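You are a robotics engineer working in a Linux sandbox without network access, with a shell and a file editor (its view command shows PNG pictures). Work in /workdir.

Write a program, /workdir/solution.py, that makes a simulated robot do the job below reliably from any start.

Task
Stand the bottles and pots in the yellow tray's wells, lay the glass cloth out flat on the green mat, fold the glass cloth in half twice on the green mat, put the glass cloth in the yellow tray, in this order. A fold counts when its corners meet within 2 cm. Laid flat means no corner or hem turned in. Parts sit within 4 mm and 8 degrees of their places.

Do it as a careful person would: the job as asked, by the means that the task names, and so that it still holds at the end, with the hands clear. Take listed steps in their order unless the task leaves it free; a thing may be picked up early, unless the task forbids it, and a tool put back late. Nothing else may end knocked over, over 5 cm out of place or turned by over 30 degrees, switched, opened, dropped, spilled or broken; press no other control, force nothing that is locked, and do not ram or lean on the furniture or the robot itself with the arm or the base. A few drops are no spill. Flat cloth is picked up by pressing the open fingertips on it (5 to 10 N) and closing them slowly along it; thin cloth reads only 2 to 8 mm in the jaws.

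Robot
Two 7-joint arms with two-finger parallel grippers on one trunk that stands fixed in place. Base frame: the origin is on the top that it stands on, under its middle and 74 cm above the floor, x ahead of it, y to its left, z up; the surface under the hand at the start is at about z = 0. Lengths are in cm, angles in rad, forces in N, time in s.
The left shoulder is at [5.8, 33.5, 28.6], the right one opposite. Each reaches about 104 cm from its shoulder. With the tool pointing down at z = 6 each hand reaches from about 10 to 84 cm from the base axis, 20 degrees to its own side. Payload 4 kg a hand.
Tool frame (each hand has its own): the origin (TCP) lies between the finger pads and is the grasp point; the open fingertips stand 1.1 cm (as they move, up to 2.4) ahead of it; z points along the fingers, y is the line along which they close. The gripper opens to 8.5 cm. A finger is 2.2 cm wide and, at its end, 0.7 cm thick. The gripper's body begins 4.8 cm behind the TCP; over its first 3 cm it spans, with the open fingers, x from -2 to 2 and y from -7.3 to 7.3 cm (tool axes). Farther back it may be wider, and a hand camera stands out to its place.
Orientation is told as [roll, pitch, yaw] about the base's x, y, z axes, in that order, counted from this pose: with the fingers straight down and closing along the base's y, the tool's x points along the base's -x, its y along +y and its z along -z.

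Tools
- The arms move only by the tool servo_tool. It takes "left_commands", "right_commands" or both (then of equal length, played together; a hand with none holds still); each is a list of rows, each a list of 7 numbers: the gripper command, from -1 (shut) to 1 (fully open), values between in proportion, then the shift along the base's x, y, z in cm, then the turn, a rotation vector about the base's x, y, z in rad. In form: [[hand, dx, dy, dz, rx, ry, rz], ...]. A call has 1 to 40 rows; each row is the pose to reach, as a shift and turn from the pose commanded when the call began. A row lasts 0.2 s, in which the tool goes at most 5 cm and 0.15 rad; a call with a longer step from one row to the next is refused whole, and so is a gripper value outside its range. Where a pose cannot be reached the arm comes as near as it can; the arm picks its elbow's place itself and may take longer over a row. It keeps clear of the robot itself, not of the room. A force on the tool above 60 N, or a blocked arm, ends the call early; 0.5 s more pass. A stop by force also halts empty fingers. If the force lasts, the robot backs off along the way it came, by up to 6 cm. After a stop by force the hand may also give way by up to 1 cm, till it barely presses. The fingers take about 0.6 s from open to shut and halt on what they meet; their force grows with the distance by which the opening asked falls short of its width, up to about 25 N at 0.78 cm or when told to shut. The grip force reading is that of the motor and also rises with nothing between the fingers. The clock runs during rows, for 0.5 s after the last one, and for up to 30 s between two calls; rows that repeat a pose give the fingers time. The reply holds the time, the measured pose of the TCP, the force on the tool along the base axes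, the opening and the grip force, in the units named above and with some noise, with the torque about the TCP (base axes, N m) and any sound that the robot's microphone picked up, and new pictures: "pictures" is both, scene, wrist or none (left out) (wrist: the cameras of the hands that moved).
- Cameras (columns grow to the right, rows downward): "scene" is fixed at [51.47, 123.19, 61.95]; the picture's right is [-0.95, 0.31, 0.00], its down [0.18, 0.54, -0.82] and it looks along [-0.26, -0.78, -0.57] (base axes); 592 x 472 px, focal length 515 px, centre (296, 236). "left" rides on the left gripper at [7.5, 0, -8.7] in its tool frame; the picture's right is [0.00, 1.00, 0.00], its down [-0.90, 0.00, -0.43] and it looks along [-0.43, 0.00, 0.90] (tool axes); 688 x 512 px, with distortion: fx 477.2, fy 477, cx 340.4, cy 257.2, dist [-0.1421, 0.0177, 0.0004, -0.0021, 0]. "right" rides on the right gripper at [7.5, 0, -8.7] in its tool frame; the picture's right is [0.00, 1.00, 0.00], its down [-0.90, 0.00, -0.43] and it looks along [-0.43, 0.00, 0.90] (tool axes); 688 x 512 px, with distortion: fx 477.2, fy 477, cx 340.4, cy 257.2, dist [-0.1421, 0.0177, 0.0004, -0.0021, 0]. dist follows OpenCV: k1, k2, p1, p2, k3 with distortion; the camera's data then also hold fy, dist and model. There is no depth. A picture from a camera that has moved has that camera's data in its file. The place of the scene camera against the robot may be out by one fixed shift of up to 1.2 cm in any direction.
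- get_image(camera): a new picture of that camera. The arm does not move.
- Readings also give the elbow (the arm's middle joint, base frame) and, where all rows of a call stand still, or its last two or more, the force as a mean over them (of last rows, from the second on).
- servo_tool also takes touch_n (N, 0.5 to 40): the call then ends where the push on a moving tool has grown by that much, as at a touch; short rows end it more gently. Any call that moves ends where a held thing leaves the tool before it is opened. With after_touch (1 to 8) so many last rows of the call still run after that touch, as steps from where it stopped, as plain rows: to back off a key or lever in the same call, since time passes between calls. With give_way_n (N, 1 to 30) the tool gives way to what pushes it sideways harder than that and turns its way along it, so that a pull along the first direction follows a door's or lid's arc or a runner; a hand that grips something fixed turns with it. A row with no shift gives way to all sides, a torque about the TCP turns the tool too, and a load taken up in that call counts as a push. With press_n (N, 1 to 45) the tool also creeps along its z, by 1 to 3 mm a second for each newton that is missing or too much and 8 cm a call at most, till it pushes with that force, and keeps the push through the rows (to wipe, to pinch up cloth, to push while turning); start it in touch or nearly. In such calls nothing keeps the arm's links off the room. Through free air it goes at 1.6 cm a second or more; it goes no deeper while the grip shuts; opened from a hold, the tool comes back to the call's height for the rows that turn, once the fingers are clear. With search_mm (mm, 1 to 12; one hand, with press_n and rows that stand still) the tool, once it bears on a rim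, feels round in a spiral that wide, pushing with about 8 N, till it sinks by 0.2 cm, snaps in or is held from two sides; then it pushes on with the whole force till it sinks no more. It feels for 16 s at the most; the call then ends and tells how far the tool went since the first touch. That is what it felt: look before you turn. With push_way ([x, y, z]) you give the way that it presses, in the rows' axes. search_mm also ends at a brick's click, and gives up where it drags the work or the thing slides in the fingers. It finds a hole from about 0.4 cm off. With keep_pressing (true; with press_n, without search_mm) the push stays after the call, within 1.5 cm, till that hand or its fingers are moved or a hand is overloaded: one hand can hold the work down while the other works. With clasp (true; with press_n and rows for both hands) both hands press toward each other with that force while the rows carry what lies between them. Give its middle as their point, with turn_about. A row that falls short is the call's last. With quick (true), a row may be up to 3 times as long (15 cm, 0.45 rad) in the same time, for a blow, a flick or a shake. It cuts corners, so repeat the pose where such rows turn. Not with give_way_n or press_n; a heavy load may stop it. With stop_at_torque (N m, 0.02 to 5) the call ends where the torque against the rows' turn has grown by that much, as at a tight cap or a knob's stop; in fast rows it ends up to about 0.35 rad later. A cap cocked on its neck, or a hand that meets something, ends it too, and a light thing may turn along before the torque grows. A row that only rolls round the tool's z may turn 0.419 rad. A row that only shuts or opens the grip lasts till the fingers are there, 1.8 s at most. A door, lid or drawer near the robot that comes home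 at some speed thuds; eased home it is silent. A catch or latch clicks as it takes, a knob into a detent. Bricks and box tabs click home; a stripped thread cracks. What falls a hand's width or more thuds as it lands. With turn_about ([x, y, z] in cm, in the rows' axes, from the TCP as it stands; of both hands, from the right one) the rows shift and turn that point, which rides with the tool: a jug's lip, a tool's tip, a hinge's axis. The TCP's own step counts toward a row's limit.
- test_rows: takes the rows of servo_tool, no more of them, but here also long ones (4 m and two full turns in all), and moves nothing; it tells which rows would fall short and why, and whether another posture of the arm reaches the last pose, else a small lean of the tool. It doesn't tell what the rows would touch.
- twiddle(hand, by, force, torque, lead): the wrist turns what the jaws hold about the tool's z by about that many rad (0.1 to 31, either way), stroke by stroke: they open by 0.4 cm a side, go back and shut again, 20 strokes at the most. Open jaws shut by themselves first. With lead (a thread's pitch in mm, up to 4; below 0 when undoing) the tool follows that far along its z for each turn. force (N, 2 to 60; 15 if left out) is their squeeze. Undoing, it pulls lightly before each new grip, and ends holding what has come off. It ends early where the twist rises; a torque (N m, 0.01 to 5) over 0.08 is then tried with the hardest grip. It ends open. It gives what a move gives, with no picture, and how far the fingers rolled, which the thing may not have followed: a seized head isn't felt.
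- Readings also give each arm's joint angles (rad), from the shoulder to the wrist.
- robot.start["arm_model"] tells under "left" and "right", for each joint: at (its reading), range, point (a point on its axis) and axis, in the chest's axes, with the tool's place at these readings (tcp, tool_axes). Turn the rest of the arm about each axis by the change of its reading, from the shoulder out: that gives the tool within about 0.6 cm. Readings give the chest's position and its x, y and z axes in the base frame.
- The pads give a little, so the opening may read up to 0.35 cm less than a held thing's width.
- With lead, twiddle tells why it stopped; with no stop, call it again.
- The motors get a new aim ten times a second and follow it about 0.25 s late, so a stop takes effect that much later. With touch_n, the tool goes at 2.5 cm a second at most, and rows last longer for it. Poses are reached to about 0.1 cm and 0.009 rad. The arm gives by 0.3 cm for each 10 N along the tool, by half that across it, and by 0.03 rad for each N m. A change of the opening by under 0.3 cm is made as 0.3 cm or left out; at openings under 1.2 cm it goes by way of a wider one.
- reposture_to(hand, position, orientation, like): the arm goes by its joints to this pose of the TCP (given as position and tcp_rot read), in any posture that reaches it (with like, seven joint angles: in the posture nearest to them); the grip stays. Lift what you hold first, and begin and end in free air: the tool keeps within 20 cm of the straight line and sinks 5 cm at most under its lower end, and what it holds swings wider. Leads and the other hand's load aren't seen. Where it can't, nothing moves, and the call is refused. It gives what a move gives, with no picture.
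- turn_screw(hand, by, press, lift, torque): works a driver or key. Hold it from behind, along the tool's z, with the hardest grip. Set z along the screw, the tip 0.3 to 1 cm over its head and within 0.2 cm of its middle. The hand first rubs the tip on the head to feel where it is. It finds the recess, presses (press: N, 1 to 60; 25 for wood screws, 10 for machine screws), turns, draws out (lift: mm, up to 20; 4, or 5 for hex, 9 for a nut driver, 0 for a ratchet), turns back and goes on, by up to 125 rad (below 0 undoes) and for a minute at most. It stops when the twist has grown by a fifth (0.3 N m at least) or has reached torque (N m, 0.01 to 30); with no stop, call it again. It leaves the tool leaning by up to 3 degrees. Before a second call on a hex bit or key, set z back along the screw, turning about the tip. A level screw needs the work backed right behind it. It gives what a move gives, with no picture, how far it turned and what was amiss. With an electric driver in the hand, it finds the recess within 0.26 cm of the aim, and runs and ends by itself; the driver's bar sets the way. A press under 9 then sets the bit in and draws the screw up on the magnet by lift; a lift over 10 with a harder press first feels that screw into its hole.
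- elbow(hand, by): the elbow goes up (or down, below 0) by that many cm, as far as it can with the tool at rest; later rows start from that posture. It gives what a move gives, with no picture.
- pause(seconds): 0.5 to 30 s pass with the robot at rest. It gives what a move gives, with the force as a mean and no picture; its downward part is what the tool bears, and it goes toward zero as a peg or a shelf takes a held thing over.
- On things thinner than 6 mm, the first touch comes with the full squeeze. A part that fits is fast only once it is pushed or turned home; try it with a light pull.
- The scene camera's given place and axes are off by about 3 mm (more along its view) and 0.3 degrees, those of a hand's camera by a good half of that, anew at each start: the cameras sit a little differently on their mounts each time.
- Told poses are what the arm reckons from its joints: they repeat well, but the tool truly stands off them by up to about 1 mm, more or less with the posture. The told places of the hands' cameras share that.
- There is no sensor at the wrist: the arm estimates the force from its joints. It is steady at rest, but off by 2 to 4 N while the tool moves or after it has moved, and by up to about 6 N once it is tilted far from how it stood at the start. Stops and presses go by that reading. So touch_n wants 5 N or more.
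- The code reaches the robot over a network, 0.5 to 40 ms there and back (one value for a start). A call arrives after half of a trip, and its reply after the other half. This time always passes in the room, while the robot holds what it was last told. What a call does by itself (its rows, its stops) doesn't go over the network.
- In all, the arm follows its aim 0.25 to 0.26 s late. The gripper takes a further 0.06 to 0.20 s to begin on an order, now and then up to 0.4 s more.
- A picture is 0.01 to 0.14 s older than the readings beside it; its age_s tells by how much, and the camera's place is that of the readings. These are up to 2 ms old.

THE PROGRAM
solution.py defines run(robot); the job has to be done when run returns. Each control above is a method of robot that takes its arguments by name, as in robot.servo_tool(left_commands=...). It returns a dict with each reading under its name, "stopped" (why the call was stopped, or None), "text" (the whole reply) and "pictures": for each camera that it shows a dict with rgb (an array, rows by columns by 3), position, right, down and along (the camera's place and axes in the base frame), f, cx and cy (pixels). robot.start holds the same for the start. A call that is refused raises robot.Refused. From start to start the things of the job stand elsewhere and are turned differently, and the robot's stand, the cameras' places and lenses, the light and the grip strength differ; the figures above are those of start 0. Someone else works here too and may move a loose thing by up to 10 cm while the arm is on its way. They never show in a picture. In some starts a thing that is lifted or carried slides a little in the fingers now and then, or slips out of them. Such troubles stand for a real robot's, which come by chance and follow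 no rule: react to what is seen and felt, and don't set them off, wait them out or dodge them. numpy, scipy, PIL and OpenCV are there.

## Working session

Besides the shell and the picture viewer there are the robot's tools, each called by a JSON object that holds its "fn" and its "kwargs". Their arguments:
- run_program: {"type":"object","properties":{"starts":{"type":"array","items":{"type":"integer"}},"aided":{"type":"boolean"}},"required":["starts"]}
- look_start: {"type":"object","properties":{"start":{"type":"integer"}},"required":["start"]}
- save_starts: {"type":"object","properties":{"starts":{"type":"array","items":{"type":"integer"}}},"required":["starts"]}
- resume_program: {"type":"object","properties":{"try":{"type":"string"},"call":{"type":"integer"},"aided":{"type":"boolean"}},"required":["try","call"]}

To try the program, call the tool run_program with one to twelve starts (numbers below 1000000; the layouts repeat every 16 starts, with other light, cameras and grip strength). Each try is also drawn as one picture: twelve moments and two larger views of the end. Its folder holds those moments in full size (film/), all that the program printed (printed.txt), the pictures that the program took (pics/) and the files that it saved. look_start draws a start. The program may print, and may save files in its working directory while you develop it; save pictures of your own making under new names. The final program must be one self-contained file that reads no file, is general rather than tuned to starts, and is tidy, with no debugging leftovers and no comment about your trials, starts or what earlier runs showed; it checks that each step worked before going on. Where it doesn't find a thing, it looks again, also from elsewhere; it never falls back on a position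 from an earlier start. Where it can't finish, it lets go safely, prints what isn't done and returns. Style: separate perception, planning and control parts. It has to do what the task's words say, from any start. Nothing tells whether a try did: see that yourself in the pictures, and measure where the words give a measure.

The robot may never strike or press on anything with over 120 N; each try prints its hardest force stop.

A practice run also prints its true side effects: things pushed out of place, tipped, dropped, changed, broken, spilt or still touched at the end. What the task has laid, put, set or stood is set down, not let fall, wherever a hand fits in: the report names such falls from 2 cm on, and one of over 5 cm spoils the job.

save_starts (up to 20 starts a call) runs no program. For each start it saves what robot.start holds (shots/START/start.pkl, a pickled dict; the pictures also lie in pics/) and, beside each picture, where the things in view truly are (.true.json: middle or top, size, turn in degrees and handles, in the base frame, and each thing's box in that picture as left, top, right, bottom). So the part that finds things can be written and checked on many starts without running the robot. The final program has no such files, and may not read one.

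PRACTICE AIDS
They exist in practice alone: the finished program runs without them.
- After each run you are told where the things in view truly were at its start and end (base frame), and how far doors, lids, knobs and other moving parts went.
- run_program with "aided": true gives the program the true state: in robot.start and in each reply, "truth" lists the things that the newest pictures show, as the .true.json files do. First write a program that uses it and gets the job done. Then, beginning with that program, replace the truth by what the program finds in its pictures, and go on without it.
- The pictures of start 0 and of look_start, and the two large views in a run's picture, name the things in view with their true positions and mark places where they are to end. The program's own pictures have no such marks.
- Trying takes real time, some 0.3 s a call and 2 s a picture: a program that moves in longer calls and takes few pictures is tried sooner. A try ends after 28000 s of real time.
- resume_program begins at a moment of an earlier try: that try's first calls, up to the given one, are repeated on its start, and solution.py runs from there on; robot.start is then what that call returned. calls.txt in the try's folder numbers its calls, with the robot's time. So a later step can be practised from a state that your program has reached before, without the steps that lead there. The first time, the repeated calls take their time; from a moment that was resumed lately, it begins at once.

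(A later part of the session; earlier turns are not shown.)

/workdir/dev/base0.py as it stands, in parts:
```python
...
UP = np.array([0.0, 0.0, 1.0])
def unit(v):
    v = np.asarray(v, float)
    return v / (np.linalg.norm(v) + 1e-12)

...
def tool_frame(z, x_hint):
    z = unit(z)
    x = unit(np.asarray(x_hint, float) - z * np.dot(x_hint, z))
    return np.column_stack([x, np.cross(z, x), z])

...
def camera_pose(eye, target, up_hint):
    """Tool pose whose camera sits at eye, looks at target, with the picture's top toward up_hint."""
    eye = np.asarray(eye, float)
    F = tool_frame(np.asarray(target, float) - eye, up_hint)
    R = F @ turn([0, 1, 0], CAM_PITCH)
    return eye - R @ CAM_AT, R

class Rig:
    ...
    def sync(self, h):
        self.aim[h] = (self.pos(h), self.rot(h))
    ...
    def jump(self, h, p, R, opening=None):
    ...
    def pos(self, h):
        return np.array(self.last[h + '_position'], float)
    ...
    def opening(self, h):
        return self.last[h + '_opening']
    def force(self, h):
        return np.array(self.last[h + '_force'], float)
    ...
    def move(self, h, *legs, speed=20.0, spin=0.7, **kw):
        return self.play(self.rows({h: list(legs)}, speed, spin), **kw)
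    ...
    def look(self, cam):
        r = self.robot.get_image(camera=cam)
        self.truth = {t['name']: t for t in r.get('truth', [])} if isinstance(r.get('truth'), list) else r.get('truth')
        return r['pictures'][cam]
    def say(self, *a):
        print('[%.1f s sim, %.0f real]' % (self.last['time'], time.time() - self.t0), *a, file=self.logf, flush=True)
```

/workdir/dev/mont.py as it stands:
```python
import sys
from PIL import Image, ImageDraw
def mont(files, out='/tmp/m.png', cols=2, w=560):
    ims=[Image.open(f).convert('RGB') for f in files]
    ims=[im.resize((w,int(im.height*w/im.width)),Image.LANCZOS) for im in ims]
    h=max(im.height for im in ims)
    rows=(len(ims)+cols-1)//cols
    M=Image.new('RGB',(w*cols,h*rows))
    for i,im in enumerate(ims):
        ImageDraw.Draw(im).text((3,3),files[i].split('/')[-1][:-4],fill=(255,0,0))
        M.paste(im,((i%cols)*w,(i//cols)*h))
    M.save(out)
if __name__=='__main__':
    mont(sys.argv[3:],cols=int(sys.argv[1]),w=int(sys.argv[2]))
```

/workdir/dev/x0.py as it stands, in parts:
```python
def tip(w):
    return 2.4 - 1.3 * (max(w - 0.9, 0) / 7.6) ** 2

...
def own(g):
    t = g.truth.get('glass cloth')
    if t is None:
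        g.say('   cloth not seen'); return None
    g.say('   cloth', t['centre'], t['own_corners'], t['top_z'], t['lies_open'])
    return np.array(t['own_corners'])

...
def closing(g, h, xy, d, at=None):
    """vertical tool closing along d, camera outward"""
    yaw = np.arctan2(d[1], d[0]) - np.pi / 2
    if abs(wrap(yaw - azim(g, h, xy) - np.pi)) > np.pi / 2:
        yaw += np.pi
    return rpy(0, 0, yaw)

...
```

```bash
cd /workdir/runs; cut -c1-220 004_start0/log.txt; grep -h -E "cloth|short|pinched|REF|NO" 004_start[23]/log.txt | cut -c1-200; cd ..; python3 dev/mont.py 3 400 $(ls runs/004_start*/pics/0*.png | grep -v 000_)
```

```text
[0.0 s sim, 0 real]    cloth [31.0, 5.8, 2.0] [[25.6, 0.7, 0.9], [28.2, 13.8, 0.1], [24.0, 10.5, 3.4], [41.3, -0.9, 0.1]] 6.1 0.27
[4.5 s sim, 4 real] jump right 4.5 s [-0.56  0.53  0.    2.13 -1.05  1.85  2.72] [-0.57  0.53 -0.01  2.12 -1.04  1.84  2.72] [ 35.84 -21.22  37.55] None
[15.8 s sim, 11 real] jump left 11.3 s [ 0.76  0.58  0.    1.59 -0.    0.97  1.38] [ 0.73  0.58 -0.06  1.6   0.04  0.96  1.35] [41.26 -0.88 14.96] None
[25.6 s sim, 34 real] pinched [40.09 -0.19  2.54] 0.66 [-3.   0.9  7.1] None
[29.8 s sim, 45 real] hang 0.21
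[29.8 s sim, 46 real]    cloth [34.3, 12.4, 27.7] [[32.1, 3.0, 21.7], [35.6, 13.2, 7.5], [29.5, 20.9, 21.5], [36.9, 12.0, 44.2]] 47.0 0.16
[45.8 s sim, 68 real] jump left 8.8 s [-0.3  -0.56  0.    2.05 -0.01  1.21  0.02] [-0.3  -0.56 -0.    2.05 -0.    1.22  0.02] [27.27 39.31 38.94] None
[45.8 s sim, 69 real]    cloth [33.6, 43.6, 1.1] [[35.0, 35.7, 0.9], [35.0, 22.7, 0.4], [30.8, 46.5, 0.4], [33.8, 58.7, 0.9]] 4.1 0.57
[48.5 s sim, 70 real] jump left 2.7 s [ 0.34  0.24  0.    2.18 -0.    0.73 -0.4 ] [ 0.32  0.24 -0.02  2.18  0.01  0.73 -0.42] [35.   22.66 14.97] None
[53.2 s sim, 76 real] pinched [34.95 23.8   2.82] 0.17 [-3.5  1.8  8.1] None
[57.0 s sim, 84 real] hang 0.17
[57.0 s sim, 85 real]    cloth [37.6, 13.8, 23.7] [[28.8, 16.7, 16.2], [35.7, 14.0, 44.6], [40.6, 8.9, 18.6], [35.8, 17.2, 4.0]] 45.9 0.17
[68.0 s sim, 101 real] jump left 3.4 s [-0.3  -0.56  0.    2.05 -0.01  1.21  0.02] [-0.3  -0.56  0.    2.05 -0.    1.21  0.01] [27.22 39.28 38.88] None
[68.0 s sim, 102 real]    cloth [32.7, 39.0, 0.9] [[35.3, 41.9, 0.4], [32.7, 58.6, 1.3], [50.7, 38.1, -3.1], [29.5, 21.8, 0.1]] 3.5 0.73
[68.0 s sim, 102 real] end
[0.0 s sim, 0 real]    cloth [27.0, 3.9, 1.7] [[19.3, 1.9, 2.7], [23.3, 13.7, 0.3], [24.7, 9.7, 1.8], [35.5, -8.6, 0.1]] 5.7 0.29
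[12.7 s sim, 14 real] pinched [34.71 -7.33  2.5 ] 0.15 [-2.6  1.2  7.9] None
[16.8 s sim, 25 real]    cloth [36.4, 13.1, 23.8] [[24.3, 6.9, 17.8], [39.3, 10.8, 3.4], [33.9, 15.6, 18.3], [35.5, 12.0, 44.6]] 45.6 0.16
[27.4 s sim, 42 real]    cloth [34.5, 38.7, 0.9] [[16.4, 33.6, 0.4], [44.1, 19.0, 0.1], [27.4, 37.0, 0.4], [32.9, 59.1, 1.3]] 3.6 0.68
[38.0 s sim, 55 real] pinched [43.7  19.95  2.54] 0.15 [-3.   0.9  7.9] None
[42.2 s sim, 64 real]    cloth [37.0, 14.6, 24.3] [[39.1, 9.1, 16.0], [37.2, 13.2, 44.8], [32.5, 12.9, 19.7], [39.3, 21.4, 5.6]] 46.0 0.17
[52.7 s sim, 81 real]    cloth [34.6, 38.6, 1.1] [[35.4, 29.7, 0.5], [35.0, 56.1, 2.0], [29.3, 32.1, 0.5], [36.0, 21.3, 0.1]] 3.5 0.45
[0.0 s sim, 0 real]    cloth [32.7, 0.8, 1.8] [[25.9, -3.9, 0.1], [28.5, 6.7, 1.3], [24.4, 4.7, 2.7], [43.7, -3.9, 0.1]] 5.6 0.29
[20.8 s sim, 22 real] pinched [42.56 -3.41  2.7 ] 0.18 [1.3 0.  7.7] None
[25.0 s sim, 34 real]    cloth [35.6, 13.3, 28.0] [[39.1, 4.3, 23.6], [35.5, 15.1, 8.4], [32.9, 16.6, 19.9], [37.1, 12.6, 41.6]] 46.1 0.15
[41.1 s sim, 57 real]    cloth [33.5, 43.9, 1.1] [[32.4, 35.9, 1.0], [35.2, 23.5, 0.4], [29.3, 44.0, 0.4], [38.5, 57.3, 1.7]] 3.5 0.52
[49.4 s sim, 66 real] pinched [35.13 24.55  2.9 ] 0.15 [-1.1 -1.4  6.4] None
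[53.5 s sim, 76 real]    cloth [37.1, 15.0, 24.8] [[26.2, 21.1, 19.0], [36.1, 13.1, 44.2], [39.5, 10.1, 20.6], [36.7, 16.4, 4.5]] 46.3 0.14
[64.2 s sim, 93 real]    cloth [32.6, 41.5, 0.9] [[33.4, 45.6, 0.4], [32.8, 57.8, 1.9], [47.1, 48.1, 0.1], [30.7, 22.6, 0.4]] 3.7 0.62
```

View /tmp/m.png

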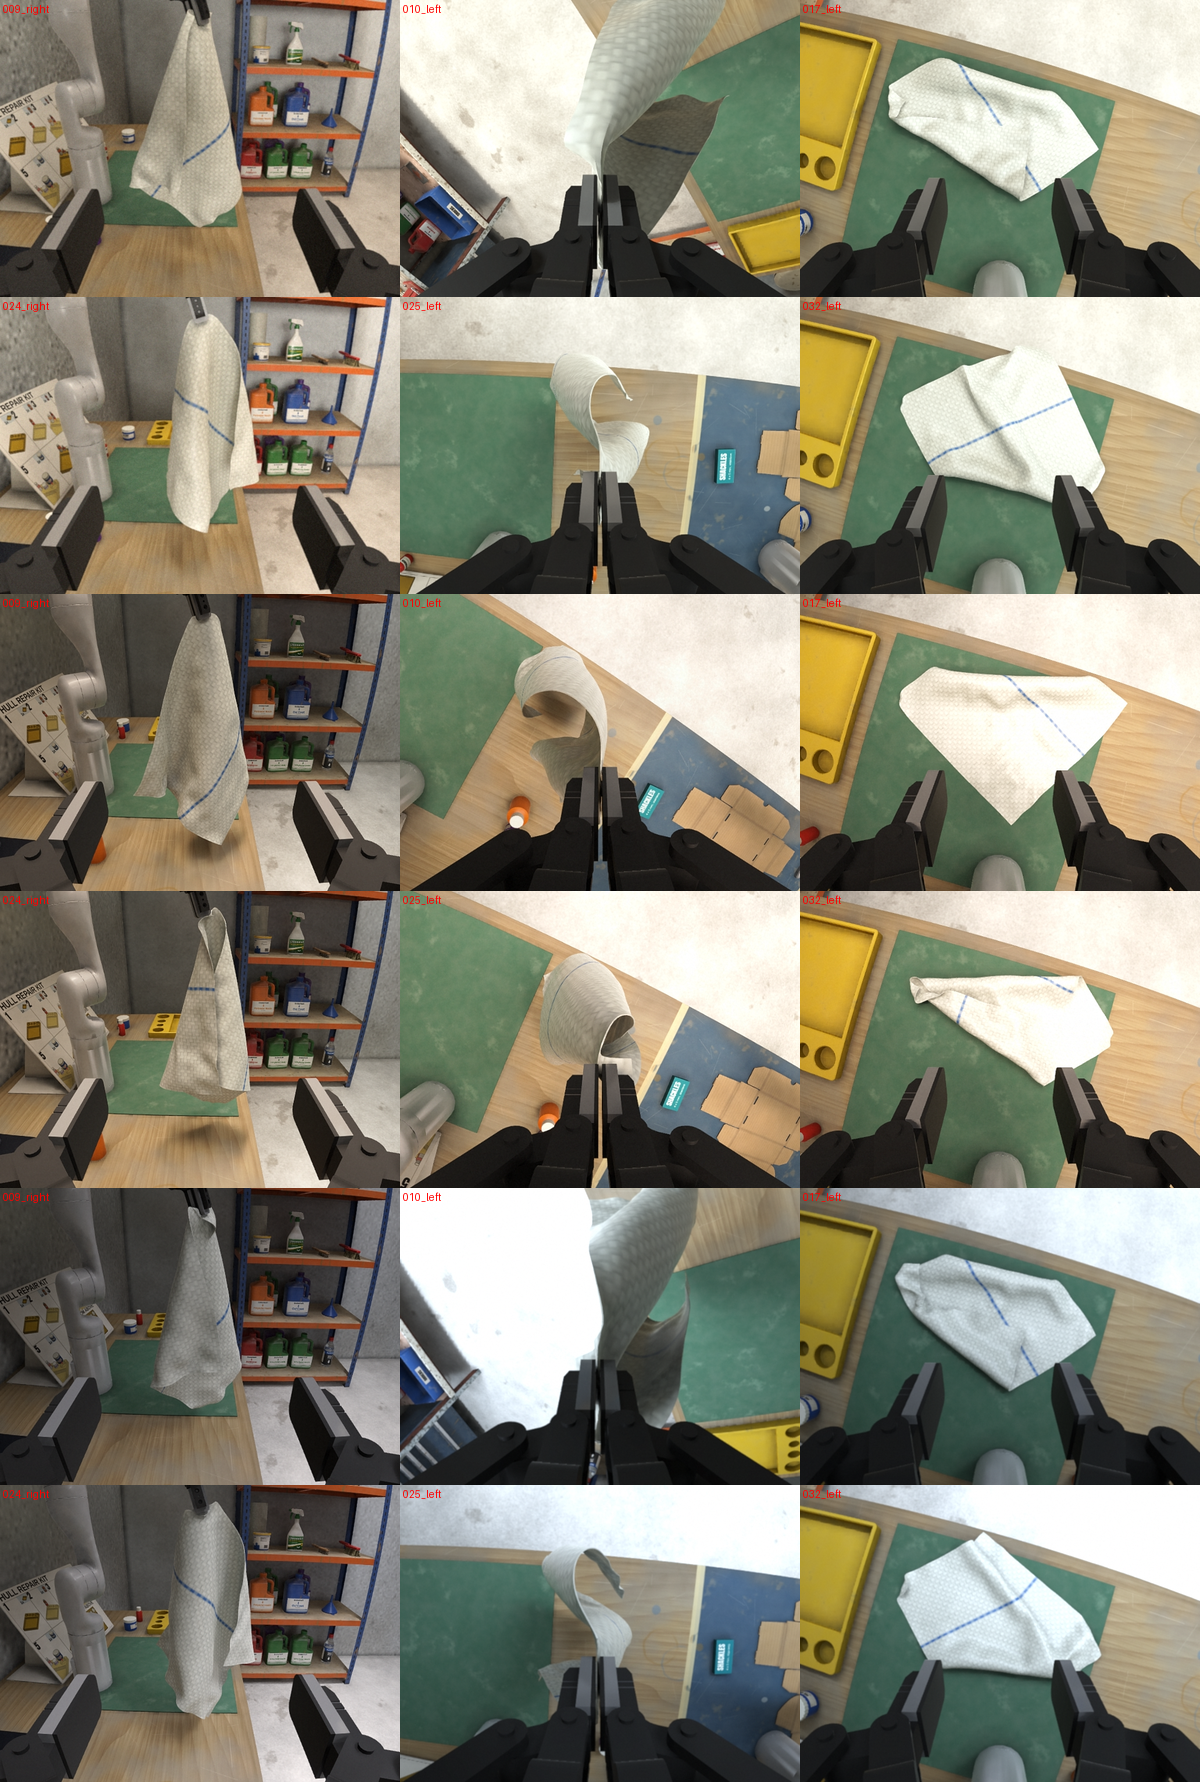

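```bash
cd /workdir/dev && cat > view0.py <<'EOF'

class View:
    """One picture with its camera: projects points, casts rays and draws top-down maps."""

    def __init__(self, picture):
        self.rgb = np.asarray(picture['rgb'], np.uint8)
        self.eye = np.array(picture['position'], float)
        u, _, vt = np.linalg.svd(np.array([picture[k] for k in ('right', 'down', 'along')], float))
        self.axes = u @ vt
        f = picture['f']
        self.K = np.array([[f, 0, picture['cx']], [0, picture.get('fy', f), picture['cy']], [0, 0, 1.0]])
        self.dist = np.array(picture.get('dist', np.zeros(5)), float)
        self.blind = np.zeros(self.rgb.shape[:2], np.uint8)

    def project(self, points):
        c = (np.asarray(points, float) - self.eye) @ self.axes.T
        depth = np.maximum(c[..., 2], 1e-3)
        x, y = c[..., 0] / depth, c[..., 1] / depth
        r2 = np.minimum(x * x + y * y, 1.6)
        k1, k2, p1, p2, k3 = self.dist[:5]
        s = 1 + r2 * (k1 + r2 * (k2 + r2 * k3))
        xd = x * s + 2 * p1 * x * y + p2 * (r2 + 2 * x * x)
        yd = y * s + 2 * p2 * x * y + p1 * (r2 + 2 * y * y)
        return np.stack([self.K[0, 0] * xd + self.K[0, 2], self.K[1, 1] * yd + self.K[1, 2]], -1) - PIXEL_CENTRE

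    def on_plane(self, pixels, z):
        px = np.asarray(pixels, float).reshape(-1, 1, 2) + PIXEL_CENTRE
        n = cv2.undistortPoints(px, self.K, self.dist).reshape(-1, 2)
        rays = np.c_[n, np.ones(len(n))] @ self.axes
        return self.eye + rays * ((z - self.eye[2]) / rays[:, 2:3])

    def top_map(self, grid, z):
        px = self.project(np.dstack([grid.X, grid.Y, np.full(grid.X.shape, z)])).astype(np.float32)
        rgb = cv2.remap(self.rgb, px, None, cv2.INTER_LINEAR)
        seen = cv2.remap(1 - self.blind, px, None, cv2.INTER_NEAREST) > 0
        return rgb, seen

PIXEL_CENTRE = 0.0

class Grid:
    """A raster over the bench: rows run along x, columns along y."""

    def __init__(self, x0, x1, y0, y1, step):
        self.origin, self.step = np.array([x0, y0], float), step
        self.X, self.Y = np.meshgrid(np.arange(x0, x1, step), np.arange(y0, y1, step), indexing='ij')

    def to_xy(self, col_row):
        return self.origin + np.asarray(col_row, float)[..., ::-1] * self.step

    def to_px(self, xy):
        return ((np.asarray(xy, float)[..., :2] - self.origin) / self.step)[..., ::-1]
EOF
cat > util.py <<'EOF'
import json, glob, os, pickle
import numpy as np
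from PIL import Image
def loadpic(f):
    d=json.load(open(f[:-4]+'.json')); d['rgb']=np.array(Image.open(f).convert('RGB')); return d
def save(a,f='/tmp/m.png'):
    Image.fromarray(a).save(f)
def tile(ims,cols):
    h=max(i.shape[0] for i in ims); w=max(i.shape[1] for i in ims)
    rows=(len(ims)+cols-1)//cols
    M=np.zeros((h*rows,w*cols,3),np.uint8)
    for k,i in enumerate(ims):
        if i.ndim==2: i=np.dstack([i]*3)
        M[(k//cols)*h:(k//cols)*h+i.shape[0],(k%cols)*w:(k%cols)*w+i.shape[1]]=i
    return M
EOF
cat > /tmp/t.py <<'EOF'
for f in ('base0','view0','util'): exec(open(f'/workdir/dev/{f}.py').read())
v=View(loadpic('/workdir/runs/002_start0/pics/002_left.png'))
G=Grid(12,26,65,90,0.025)
a,_=v.top_map(G,2.4)
G2=Grid(-30,55,-40,105,0.145)
b,_=View(loadpic('/workdir/shots/5/pics/000_scene.png')).top_map(G2,0)
for x in range(-30,55,10): cv2.line(b,(0,int((x+30)/.145)),(2000,int((x+30)/.145)),(255,0,0)); cv2.putText(b,str(x),(0,int((x+30)/.145)+12),0,.4,(255,255,0))
for y in range(-40,105,10): cv2.line(b,(int((y+40)/.145),0),(int((y+40)/.145),2000),(255,0,0)); cv2.putText(b,str(y),(int((y+40)/.145),30),0,.4,(255,255,0))
for y in range(65,90): cv2.line(a,(int((y-65)*40),0),(int((y-65)*40),15),(255,0,0));cv2.putText(a,str(y),(int((y-65)*40),28),0,.4,(0,0,0))
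for x in range(12,26): cv2.line(a,(0,(x-12)*40),(15,(x-12)*40),(255,0,0));cv2.putText(a,str(x),(17,(x-12)*40+4),0,.4,(0,0,0))
save(tile([a,b],1))
EOF
python3 /tmp/t.py
```

```text
(no output)
```

View /tmp/m.png

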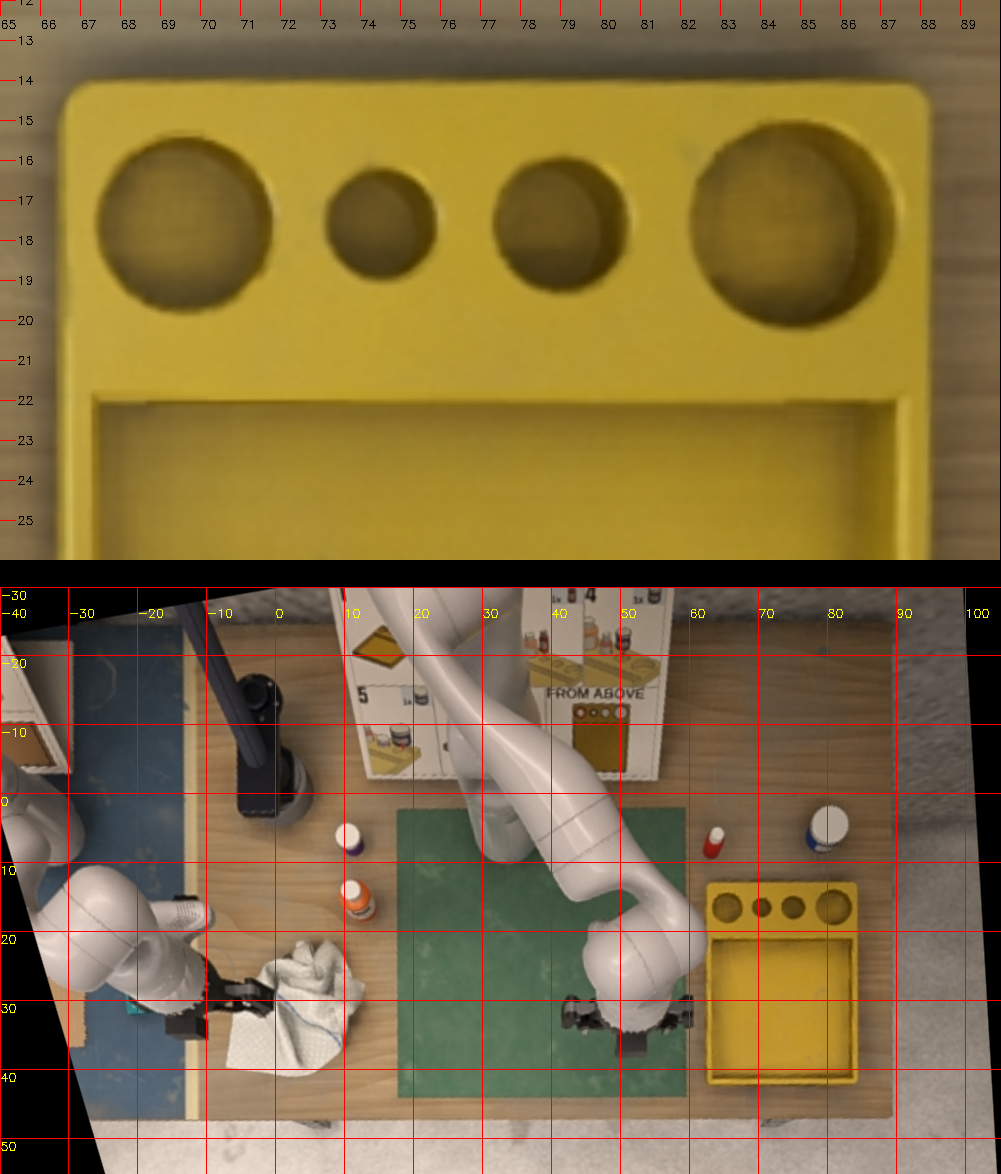

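```bash
cd /workdir/dev && cat > /tmp/t.py <<'EOF'
for f in ('base0','view0','util'): exec(open(f'/workdir/dev/{f}.py').read())
def lc(a):
    a=np.log(a.astype(float)+4); return np.stack([a[...,0]-a[...,1],a[...,2]-a[...,1],a[...,1]],-1)
np.set_printoptions(precision=2,suppress=True,linewidth=200)
for s in range(16):
    T={t['name']:t for t in json.load(open(f'/workdir/shots/{s}/pics/000_right.true.json'))['things']}
    v=View(loadpic(f'/workdir/shots/{s}/pics/000_right.png'))
    vl=View(loadpic(f'/workdir/shots/{s}/pics/000_left.png'))
    ty=[t for t in json.load(open(f'/workdir/shots/{s}/pics/000_scene.true.json'))['things'] if t['name']=='yellow tray'][0]
    c=np.array(ty.get('top',ty.get('centre'))); off=np.array([-5 if s==10 else 0,c[1]-77.5])
    def samp(v,x0,x1,y0,y1,z=0):
        G=Grid(x0+off[0],x1+off[0],y0+off[1],y1+off[1],0.1); a,m=v.top_map(G,z); return np.median(lc(a[m]),0) if m.sum()>10 else np.zeros(3)
    cc=np.array(T['glass cloth']['centre'])[:2]-off
    print(s,'cloth',samp(v,cc[0]-3,cc[0]+6,cc[1]-3,cc[1]+3,2),'wood',samp(v,45,47,10,20),'mat',samp(v,38,43,23,26),'tape',samp(v,35,46,-7.6,-6.8),'| L wood',samp(vl,45,47,45,60),'mat',samp(vl,38,44,45,60),'tray',samp(vl,36,41,69,74))
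EOF
python3 /tmp/t.py
```

```text
0 cloth [ 0.06 -0.13  5.21] wood [ 0.21 -0.37  4.84] mat [-0.23 -0.3   4.67] tape [ 0.15 -0.3   4.99] | L wood [ 0.11 -0.23  4.94] mat [-0.3  -0.25  4.79] tray [ 0.18 -1.01  5.08]
1 cloth [ 0.02 -0.11  5.24] wood [ 0.17 -0.33  4.91] mat [-0.27 -0.28  4.7 ] tape [ 0.11 -0.29  5.16] | L wood [ 0.06 -0.24  4.93] mat [-0.35 -0.27  4.74] tray [ 0.12 -0.87  5.08]
2 cloth [ 0.05 -0.1   5.33] wood [ 0.2  -0.34  4.99] mat [-0.21 -0.29  4.91] tape [ 0.11 -0.28  5.3 ] | L wood [ 0.16 -0.23  5.12] mat [-0.22 -0.27  4.93] tray [ 0.23 -1.07  5.2 ]
3 cloth [ 0.   -0.01  5.15] wood [ 0.15 -0.22  4.8 ] mat [-0.31 -0.16  4.58] tape [ 0.07 -0.14  5.17] | L wood [ 0.04 -0.09  5.06] mat [-0.38 -0.12  4.84] tray [ 0.11 -0.83  5.23]
4 cloth [-0.01 -0.08  5.18] wood [ 0.15 -0.3   4.91] mat [-0.3  -0.24  4.81] tape [ 0.09 -0.23  5.01] | L wood [ 0.13 -0.2   4.98] mat [-0.27 -0.24  4.84] tray [ 0.2  -1.04  5.04]
5 cloth [-0.08  0.    5.3 ] wood [ 0.07 -0.21  4.94] mat [-0.38 -0.15  4.75] tape [ 0.   -0.17  5.25] | L wood [ 0.13 -0.19  4.96] mat [-0.28 -0.21  4.71] tray [ 0.2  -1.01  5.09]
6 cloth [ 0.   -0.08  5.16] wood [ 0.15 -0.32  4.8 ] mat [-0.3  -0.24  4.66] tape [ 0.08 -0.27  5.11] | L wood [ 0.14 -0.25  4.76] mat [-0.28 -0.26  4.6 ] tray [ 0.2  -1.15  4.99]
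7 cloth [ 0.01 -0.07  5.42] wood [ 0.16 -0.3   5.07] mat [-0.27 -0.25  4.92] tape [ 0.06 -0.21  5.43] | L wood [ 0.15 -0.23  4.84] mat [-0.26 -0.24  4.71] tray [ 0.22 -1.14  5.15]
8 cloth [ 0.   -0.05  5.27] wood [ 0.14 -0.26  4.97] mat [-0.3  -0.22  4.76] tape [ 0.08 -0.2   5.16] | L wood [ 0.14 -0.19  5.08] mat [-0.26 -0.23  4.96] tray [ 0.21 -0.92  5.12]
9 cloth [ 0.01 -0.05  5.36] wood [ 0.15 -0.26  4.99] mat [-0.3  -0.2   4.83] tape [ 0.07 -0.23  5.3 ] | L wood [ 0.12 -0.18  4.93] mat [-0.28 -0.22  4.76] tray [ 0.2  -0.94  5.03]
10 cloth [ 0.01 -0.09  5.29] wood [ 0.16 -0.32  4.84] mat [-0.29 -0.26  4.84] tape [ 0.11 -0.25  4.88] | L wood [ 0.11 -0.24  4.98] mat [-0.29 -0.26  4.82] tray [ 0.18 -1.04  5.23]
11 cloth [ 0.01 -0.09  5.31] wood [ 0.16 -0.31  5.02] mat [-0.27 -0.26  4.93] tape [ 0.07 -0.25  5.35] | L wood [ 0.11 -0.18  5.12] mat [-0.27 -0.21  5.01] tray [ 0.18 -0.95  5.04]
12 cloth [ 0.04 -0.09  5.42] wood [ 0.2  -0.31  5.11] mat [-0.24 -0.26  4.95] tape [ 0.14 -0.25  5.16] | L wood [ 0.15 -0.24  4.86] mat [-0.26 -0.25  4.84] tray [ 0.21 -1.1   5.15]
13 cloth [ 0.08 -0.11  5.28] wood [ 0.24 -0.35  4.86] mat [-0.21 -0.28  4.68] tape [ 0.15 -0.29  5.2 ] | L wood [ 0.19 -0.26  4.83] mat [-0.23 -0.27  4.67] tray [ 0.25 -1.22  5.01]
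14 cloth [ 0.01 -0.04  5.22] wood [ 0.17 -0.26  4.87] mat [-0.29 -0.2   4.8 ] tape [ 0.09 -0.22  5.21] | L wood [ 0.1  -0.2   4.82] mat [-0.32 -0.22  4.72] tray [ 0.17 -1.15  5.12]
15 cloth [-0.05  0.02  5.15] wood [ 0.1  -0.19  4.86] mat [-0.36 -0.13  4.67] tape [ 0.03 -0.15  5.16] | L wood [ 0.05 -0.1   4.84] mat [-0.38 -0.12  4.64] tray [ 0.12 -0.91  5.05]
```

```bash
cd /workdir/dev && cat > cloth0.py <<'EOF'

CLOTH_SIDE = 30.0
FINGER_OUTLINE = np.array([(-.445, .115), (-.335, .115), (-.31, .27), (-.41, .6), (-.8, .6), (-.8, .42), (-.635, .34), (-.55, .225)])

def hide_fingers(view):
    for side in (1, -1):
        px = FINGER_OUTLINE * [side, 1] * view.K[0, 0] + view.K[:2, 2]
        cv2.fillPoly(view.blind, [np.round(px).astype(np.int32)], 1)

def hide_balls(view, centres, radii):
    ring = np.linspace(0, 2 * np.pi, 16, endpoint=False)[:, None]
    for c, r in zip(centres, radii):
        d = c - view.eye
        dist = np.linalg.norm(d)
        if d @ view.axes[2] < 0.3 * dist or dist < 1.2 * r:
            continue
        F = tool_frame(d, view.axes[0])
        rim = c + r / np.sqrt(1 - (r / dist) ** 2) * (np.cos(ring) * F[:, 0] + np.sin(ring) * F[:, 1])
        cv2.fillConvexPoly(view.blind, cv2.convexHull(np.round(np.clip(view.project(rim), -3000, 3000)).astype(np.int32)), 1)

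def log_colour(rgb, blur=1.0):
    a = np.log(cv2.GaussianBlur(rgb.astype(np.float32), (0, 0), blur) + 4)
    return np.dstack([a[..., 0] - a[..., 1], a[..., 2] - a[..., 1], a[..., 1]])

def disc(radius_px):
    n = 2 * int(round(radius_px)) + 1
    return cv2.getStructuringElement(cv2.MORPH_ELLIPSE, (n, n))

def mat_colour(colour, seen):
    green = seen & (colour[..., 0] < -0.14) & (colour[..., 1] < -0.03)
    return np.median(colour[green], axis=0) if green.sum() > 500 else None

def cloth_mask(view, grid, z=0.4):
    rgb, seen = view.top_map(grid, z)
    c = log_colour(rgb)
    u = c - mat_colour(c, seen)
    redder, bluer, brighter = u[..., 0], u[..., 1], u[..., 2]
    woody = ((redder - 0.30) * 0.14 - (bluer - 0.17) * 0.21) / 0.0637
    pale = (redder > 0.16) & (woody < 0.5 + np.clip(brighter - 0.35, -0.1, 0.3)) & (brighter > -0.7)
    stripe = (bluer > 0.25) & (redder <= 0.2) & (brighter > -0.7)
    pale = cv2.morphologyEx((pale & seen).astype(np.uint8), cv2.MORPH_OPEN, disc(0.15 / grid.step))
    near = cv2.morphologyEx(pale, cv2.MORPH_CLOSE, disc(0.8 / grid.step)) > 0
    mask = ((pale > 0) | (stripe & near)).astype(np.uint8)
    mask = cv2.morphologyEx(mask, cv2.MORPH_CLOSE, disc(0.3 / grid.step))
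    n, label, stats, _ = cv2.connectedComponentsWithStats(mask)
    if n < 2:
        return None, rgb, seen
    k = 1 + np.argmax(stats[1:, 4])
    contour = max(cv2.findContours((label == k).astype(np.uint8), cv2.RETR_EXTERNAL, cv2.CHAIN_APPROX_NONE)[0], key=len)
    return contour[:, 0], rgb, seen

def resample(points, step):
    closed = np.vstack([points, points[:1]])
    s = np.r_[0, np.cumsum(np.linalg.norm(np.diff(closed, axis=0), axis=1))]
    t = np.arange(0, s[-1], step)
    return np.c_[np.interp(t, s, closed[:, 0]), np.interp(t, s, closed[:, 1])]

def fit_line(points):
    centre = points.mean(0)
    d = np.linalg.svd(points - centre, full_matrices=False)[2][0]
    if d @ (points[-1] - points[0]) < 0:
        d = -d
    return centre, d, np.abs(cross2(points - centre, d)).max()

def cross2(a, b):
    return a[..., 0] * b[..., 1] - a[..., 1] * b[..., 0]

def meet(p, d, q, e):
    return p + d * cross2(q - p, e) / (cross2(d, e) + 1e-9)

class Outline:
    STEP = 0.2
    def __init__(self, contour, seen, grid):
        from scipy.ndimage import gaussian_filter1d
        pts = resample(gaussian_filter1d(grid.to_xy(contour), 1.5, axis=0, mode='wrap'), self.STEP)
        if cross2(pts, np.roll(pts, -1, 0)).sum() < 0:
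            pts = pts[::-1]
        self.points = pts
        w = cross2(pts, np.roll(pts, -1, 0))
        self.area = w.sum() / 2
        self.centre = ((pts + np.roll(pts, -1, 0)) * w[:, None]).sum(0) / (6 * self.area)
        sure = cv2.erode(seen.astype(np.uint8), disc(0.5 / grid.step), borderValue=0) > 0
        px = np.round(grid.to_px(pts)).astype(int)
        self.sure = sure[px[:, 1], px[:, 0]]
        self.tips = self.find_tips()
    def run(self, i, start, end):
        s = 1 if end > start else -1
        return (i + np.arange(round(start / self.STEP), round(end / self.STEP) + s, s)) % len(self.points)
    def find_tips(self):
        P = self.points
        k = round(2.5 / self.STEP)
        a, b = np.roll(P, -k, 0) - P, np.roll(P, k, 0) - P
        angle = np.arctan2(cross2(a, b), (a * b).sum(1)) % (2 * np.pi)
        tips = []
        for i in range(len(P)):
            if angle[i] > np.radians(140) or angle[i] > angle[self.run(i, -2, 2)].min():
                continue
            (p, d, e1), (q, e, e2) = fit_line(P[self.run(i, 0.6, 4.5)]), fit_line(P[self.run(i, -0.6, -4.5)])
            apex = meet(p, d, q, e)
            t = dict(index=i, point=P[i], apex=apex, arms=(d, e), inward=unit(d + e), angle=np.degrees(np.arctan2(cross2(d, e), d @ e)) % 360,
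                     blunt=np.linalg.norm(P[self.run(i, -1, 1)] - apex, axis=1).min(), bent=max(e1, e2), sure=self.sure[self.run(i, -3, 3)].all())
            reach = []
            for s, (c, u) in ((1, (p, d)), (-1, (q, e))):
                idx = self.run(i, s * 1.0, s * 32)
                off = np.abs(cross2(P[idx] - c, u)) > 0.35 + 0.04 * np.abs((P[idx] - apex) @ u)
                reach.append(1.0 + self.STEP * (np.argmax(off) if off.any() else len(idx)))
            t['reach'] = reach
            t['square'] = t['sure'] and abs(t['angle'] - 90) < 11 and t['blunt'] < 0.55 and t['bent'] < 0.2
            tips.append(t)
        return tips

def draw_outline(rgb, grid, o, truth=None):
    im = np.ascontiguousarray(rgb.copy())
    P = lambda xy: tuple(int(round(v)) for v in grid.to_px(xy))
    if o is not None:
        for p, s in zip(o.points[::2], o.sure[::2]):
            cv2.circle(im, P(p), 0, (255, 0, 255) if s else (0, 0, 0), -1)
        for t in o.tips:
            cv2.circle(im, P(t['apex']), 6, (255, 0, 0) if t['square'] else (0, 0, 255), 1)
            cv2.putText(im, '%d %.1f %.2f' % (t['angle'], t['blunt'], t['bent']), P(t['apex'] + t['inward'] * 3 + [0, -5]), 0, 0.42, (200, 0, 0), 1)
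        cv2.putText(im, 'A %.0f' % o.area, (3, 14), 0, 0.5, (255, 255, 0), 1)
    if truth is not None:
        for c in truth:
            cv2.drawMarker(im, P(c), (0, 120, 255), cv2.MARKER_CROSS, 10, 2)
    return im
EOF
cat > /tmp/t.py <<'EOF'
for f in ('base0','view0','cloth0','util'): exec(open(f'/workdir/dev/{f}.py').read())
ims=[]
for f in sorted(glob.glob('/workdir/runs/004_start*/pics/0[13][72]_left.png')):
    v=View(loadpic(f)); hide_fingers(v); hide_balls(v,[np.array([6,33,z]) for z in range(0,30,2)],[5.5]*15)
    G=Grid(5,47.3,10,66,0.125)
    c,rgb,seen=cloth_mask(v,G)
    ims.append(draw_outline(rgb,G,Outline(c,seen,G)))
save(tile(ims,3))
EOF
python3 /tmp/t.py
```

```text
(no output)
```

View /tmp/m.png

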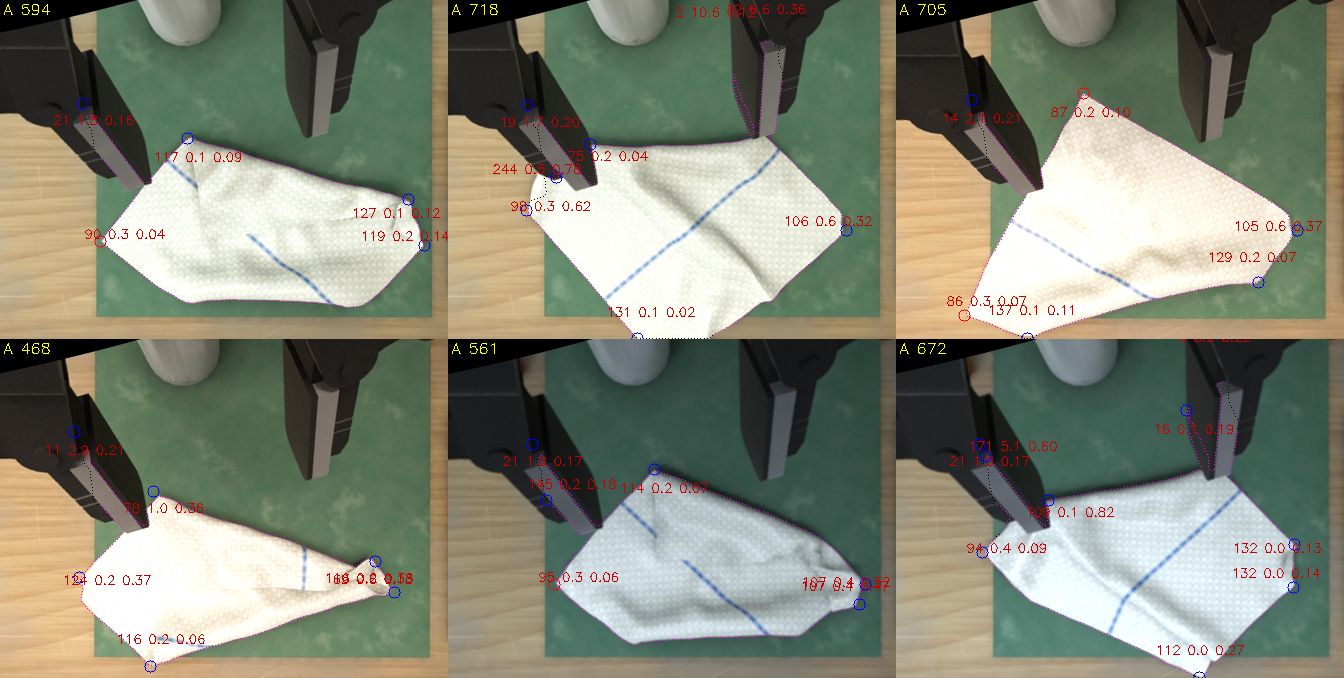

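```bash
cd /workdir/dev && cat ../runs/004_start2/calls.txt | sed -n 10,14p && cat > e3.py <<'EOF'

def still(g, h, openings, **kw):
    rows = [[float(np.clip(w / 4.25 - 1, -1, 1)), 0, 0, 0, 0, 0, 0] for w in openings]
    g.last = g.robot.servo_tool(**{h + '_commands': rows}, **kw)
    g.grip[h] = rows[-1][0]
    if 'press_n' in kw: g.sync(h)
    g.say('still', g.pos(h), g.opening(h), g.force(h), g.last['stopped'])

def run(robot):
    g = Rig(robot)
    g.look('left'); C = own(g)
    k = C[1]
    d = unit([-0.82, 0.57])
    d = unit(unit(C[0] - k)[:2] + unit([0.28, 0.96]))
    R = closing(g, 'right', k, d)
    g.jump('right', [k[0], k[1], 12], R)
    side = np.array([d[1], -d[0], 0])
    if side[1] < 0: side = -side
    t = np.array([k[0], k[1], 1.0])
    g.jump('left', *camera_pose(t + side * 17 + [0, 0, 21], t + side * 3, -side))
    w = 4.0
    spot = np.r_[k[:2] + 1.2 * d, 0.1]
    g.move('right', (spot + UP * (tip(w) + 0.4), R, w), speed=15)
    def snap():
        g.look('right'); own(g)
    still(g, 'right', [w] * 4, press_n=6); snap()
    still(g, 'right', [3.5, 3, 2.5, 2], press_n=6); snap()
    still(g, 'right', [1.5, 1, 0.5, 0], press_n=6); snap()
    p = g.pos('right')
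    g.move('right', (p + [0, 0, 3],), speed=8); snap(); g.look('left')
    g.move('right', (p + [0, 0, 0.2],), speed=8); snap()
    still(g, 'right', [0, 0, 0, 1, 2, 3, 4], press_n=3); snap()
    g.move('right', (p + [0, 0, 4],), speed=8); snap(); g.look('left')
EOF
cat base0.py kin0.py x0.py e3.py > ../solution.py
```

```text
10 23.1 s servo_tool
11 24.2 s servo_tool
12 27.4 s reposture_to
13 27.4 s get_image
14 30.6 s reposture_to
```

{"fn": "resume_program", "kwargs": {"try": "004_start2", "call": 13, "aided": true}}

```text
start 2: the program ran to its end; ended at 55 s after 19 calls; force stops 0; side effects: none; picture: runs/005_start2/film.png
truly, at the start (base frame, cm): resin bottle middle [13.8, 9.3, 4.1], turned -88.0 degrees; hardener bottle middle [3.1, 69.5, 3.3], turned -111.0 degrees; pigment pot middle [7.8, 8.1, 2.1], turned -157.0 degrees; gel coat pot middle [1.6, 77.3, 2.4], turned -120.0 degrees; glass cloth middle [27.0, 3.9, 1.7], its own corners [[19.3, 1.9, 2.7], [23.3, 13.7, 0.3], [24.7, 9.7, 1.8], [35.5, -8.6, 0.1]], 29% lying open; green mat top [23.5, 43.0, 0.3], turned -90.0 degrees; yellow tray top [32.1, 77.5, 0.4], turned -90.0 degrees; shackle pack middle [28.5, -15.0, 0.8], turned 5.0 degrees; brown mailer right inner wall middle [32.0, -26.6, 0.2], turned to 0.0 degrees (shut 90.0, open 0.0); yellow tray middle [28.5, 77.5, 1.2], turned 90.0 degrees; brown mailer right wall top middle [32.0, -30.0, 0.2], turned to 0.0 degrees (shut 90.0, open 0.0)
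truly, at the end (base frame, cm): resin bottle middle [13.8, 9.3, 4.1], turned -88.0 degrees; hardener bottle middle [3.1, 69.5, 3.3], turned -111.0 degrees; pigment pot middle [7.8, 8.1, 2.1], turned -157.0 degrees; gel coat pot middle [1.6, 77.3, 2.4], turned -120.0 degrees; glass cloth middle [35.0, 37.7, 0.8], its own corners [[16.8, 32.7, 0.4], [44.7, 18.0, 0.1], [27.9, 36.1, 0.4], [33.6, 58.0, 1.3]], 69% lying open; green mat top [23.5, 43.0, 0.3], turned -90.0 degrees; yellow tray top [32.1, 77.5, 0.4], turned -90.0 degrees; shackle pack middle [28.5, -15.0, 0.8], turned 5.0 degrees
truly, parts that move: brown mailer right inner wall turns from 90 (shut) to 0 (open) degrees: 0 at the start, 0 to 0 on the way, 0 at the end; brown mailer right wall top turns from 90 (shut) to 0 (open) degrees: 0 at the start, 0 to 0 on the way, 0 at the end; brown mailer right outer wall turns from 90 (shut) to 0 (open) degrees: -0 at the start, -0 to -0 on the way, -0 at the end; brown mailer right front ear turns from 90 (shut) to 0 (open) degrees: -0 at the start, -0 to -0 on the way, -0 at the end; brown mailer right back ear turns from 90 (shut) to 0 (open) degrees: 0 at the start, 0 to 0 on the way, 0 at the end; brown mailer front wall turns from 90 (shut) to 0 (open) degrees: 0 at the start, 0 to 0 on the way, 0 at the end; brown mailer back wall turns from 90 (shut) to 0 (open) degrees: -0 at the start, -0 to -0 on the way, -0 at the end
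```

```bash
cd /workdir/runs; D=$(ls -d 005*); cut -c1-200 $D/log.txt; cd ..; python3 dev/mont.py 3 420 $(ls runs/$D/pics/0*.png | tail -9)
```

```text
[27.4 s sim, 1 real]    cloth [34.5, 38.7, 0.9] [[16.4, 33.6, 0.4], [44.1, 19.0, 0.1], [27.4, 37.0, 0.4], [32.9, 59.1, 1.3]] 3.6 0.68
[37.5 s sim, 8 real] jump right 10.1 s [ 0.94  0.96  0.    0.92  0.    1.26 -0.54] [ 0.94  0.97  0.02  0.91 -0.02  1.27 -0.52] [44.04 19.01 11.96] None
[37.5 s sim, 8 real] NO POSTURE left [56.41539274 24.22060178 11.10007775] [2.49800181e-16 1.03242181e+00 4.00945920e-01]
[40.6 s sim, 13 real] still [43.67 20.3   2.59] 4.12 [-0.4 -0.1  5.6] None
[40.6 s sim, 14 real]    cloth [34.5, 38.8, 0.9] [[16.4, 33.6, 0.4], [44.1, 19.1, 0.1], [27.4, 37.0, 0.4], [32.9, 59.1, 1.3]] 3.6 0.68
[42.1 s sim, 17 real] still [43.76 20.38  2.78] 1.99 [0.5 1.8 5.3] None
[42.1 s sim, 18 real]    cloth [34.6, 38.5, 0.9] [[16.4, 33.4, 0.4], [44.5, 18.5, 0.1], [27.5, 36.9, 0.4], [33.0, 58.9, 1.3]] 3.7 0.69
[48.9 s sim, 32 real] still [43.72 20.19  2.54] 0.08 [-0.1  1.8  4.2] None
[48.9 s sim, 32 real]    cloth [35.0, 37.6, 0.8] [[16.8, 32.7, 0.4], [44.3, 18.8, 0.0], [27.9, 36.1, 0.4], [33.6, 58.0, 1.3]] 3.6 0.69
[49.8 s sim, 35 real]    cloth [35.0, 37.6, 0.9] [[16.8, 32.7, 0.4], [43.9, 18.8, 1.5], [27.9, 36.1, 0.4], [33.6, 58.0, 1.3]] 3.6 0.69
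[50.8 s sim, 39 real]    cloth [35.0, 37.7, 0.8] [[16.8, 32.7, 0.4], [44.3, 18.6, 0.1], [27.9, 36.1, 0.4], [33.6, 58.0, 1.3]] 3.6 0.69
[53.7 s sim, 44 real] still [43.72 20.3   2.52] 4.08 [-2.  -0.9  3.7] None
[53.7 s sim, 45 real]    cloth [35.0, 37.7, 0.9] [[16.8, 32.7, 0.4], [44.3, 19.0, 0.1], [27.9, 36.1, 0.4], [33.6, 58.0, 1.3]] 3.6 0.68
[54.9 s sim, 49 real]    cloth [35.0, 37.7, 0.8] [[16.8, 32.7, 0.4], [44.7, 18.0, 0.1], [27.9, 36.1, 0.4], [33.6, 58.0, 1.3]] 3.6 0.69
```

View /tmp/m.png

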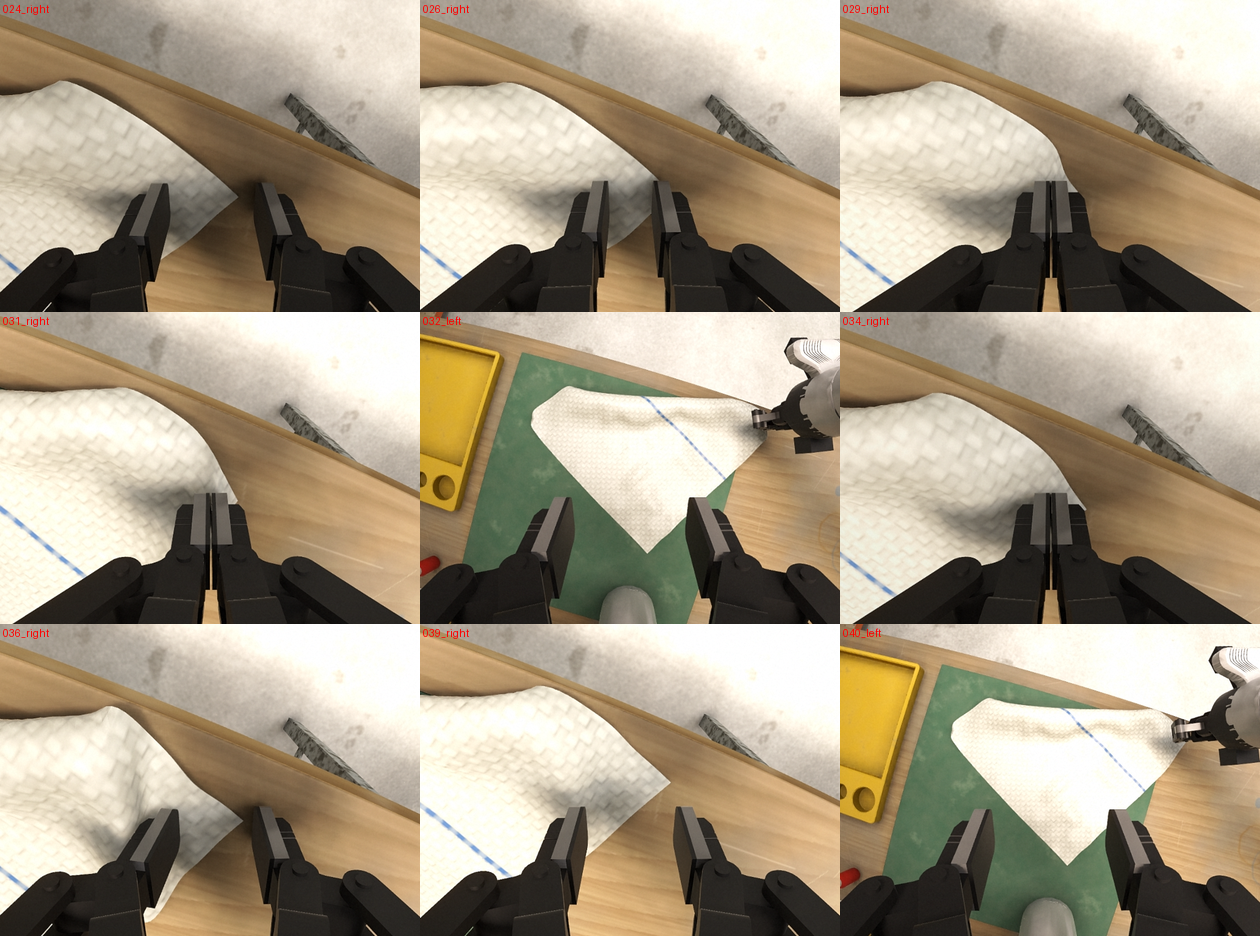

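```bash
cd /workdir/dev && cat > e4.py <<'EOF'

def run(robot):
    g = Rig(robot)
    g.look('left')
    def shot(h, eye, t, up):
        if g.jump(h, *camera_pose(eye, t, up)): g.look(h)
    shot('left', [21, 77.5, 26], [21, 77.5, 2.4], [-1, 0, 0])
    shot('left', [18, 77, 22], [18, 77, 2.4], [0, 1, 0])
    shot('left', [14, 77.5, 26], [14, 77.5, 2.4], [1, 0, 0])
    shot('left', [28, 72, 16], [5, 74, 3], [0, 0, 1])
    shot('left', [30, 52, 38], [-10, 46, 15], [0, 0, 1])
    shot('left', [36, 12, 22], [10, 12, 6], [0, 0, 1])
    shot('right', [25, -20, 22], [10, 10, 10], [0, 0, 1])
    shot('right', [48, -15, 45], [0, 0, 25], [0, 0, 1])
    print(g.last['text'])
    r = robot.test_rows(right_commands=[[1, 0, 0, -5, 0, 0, 0], [1, 60, 0, -5, 0, 0, 0]])
    print(r)
EOF
cat base0.py kin0.py x0.py e4.py > ../solution.py
```

```text
(no output)
```

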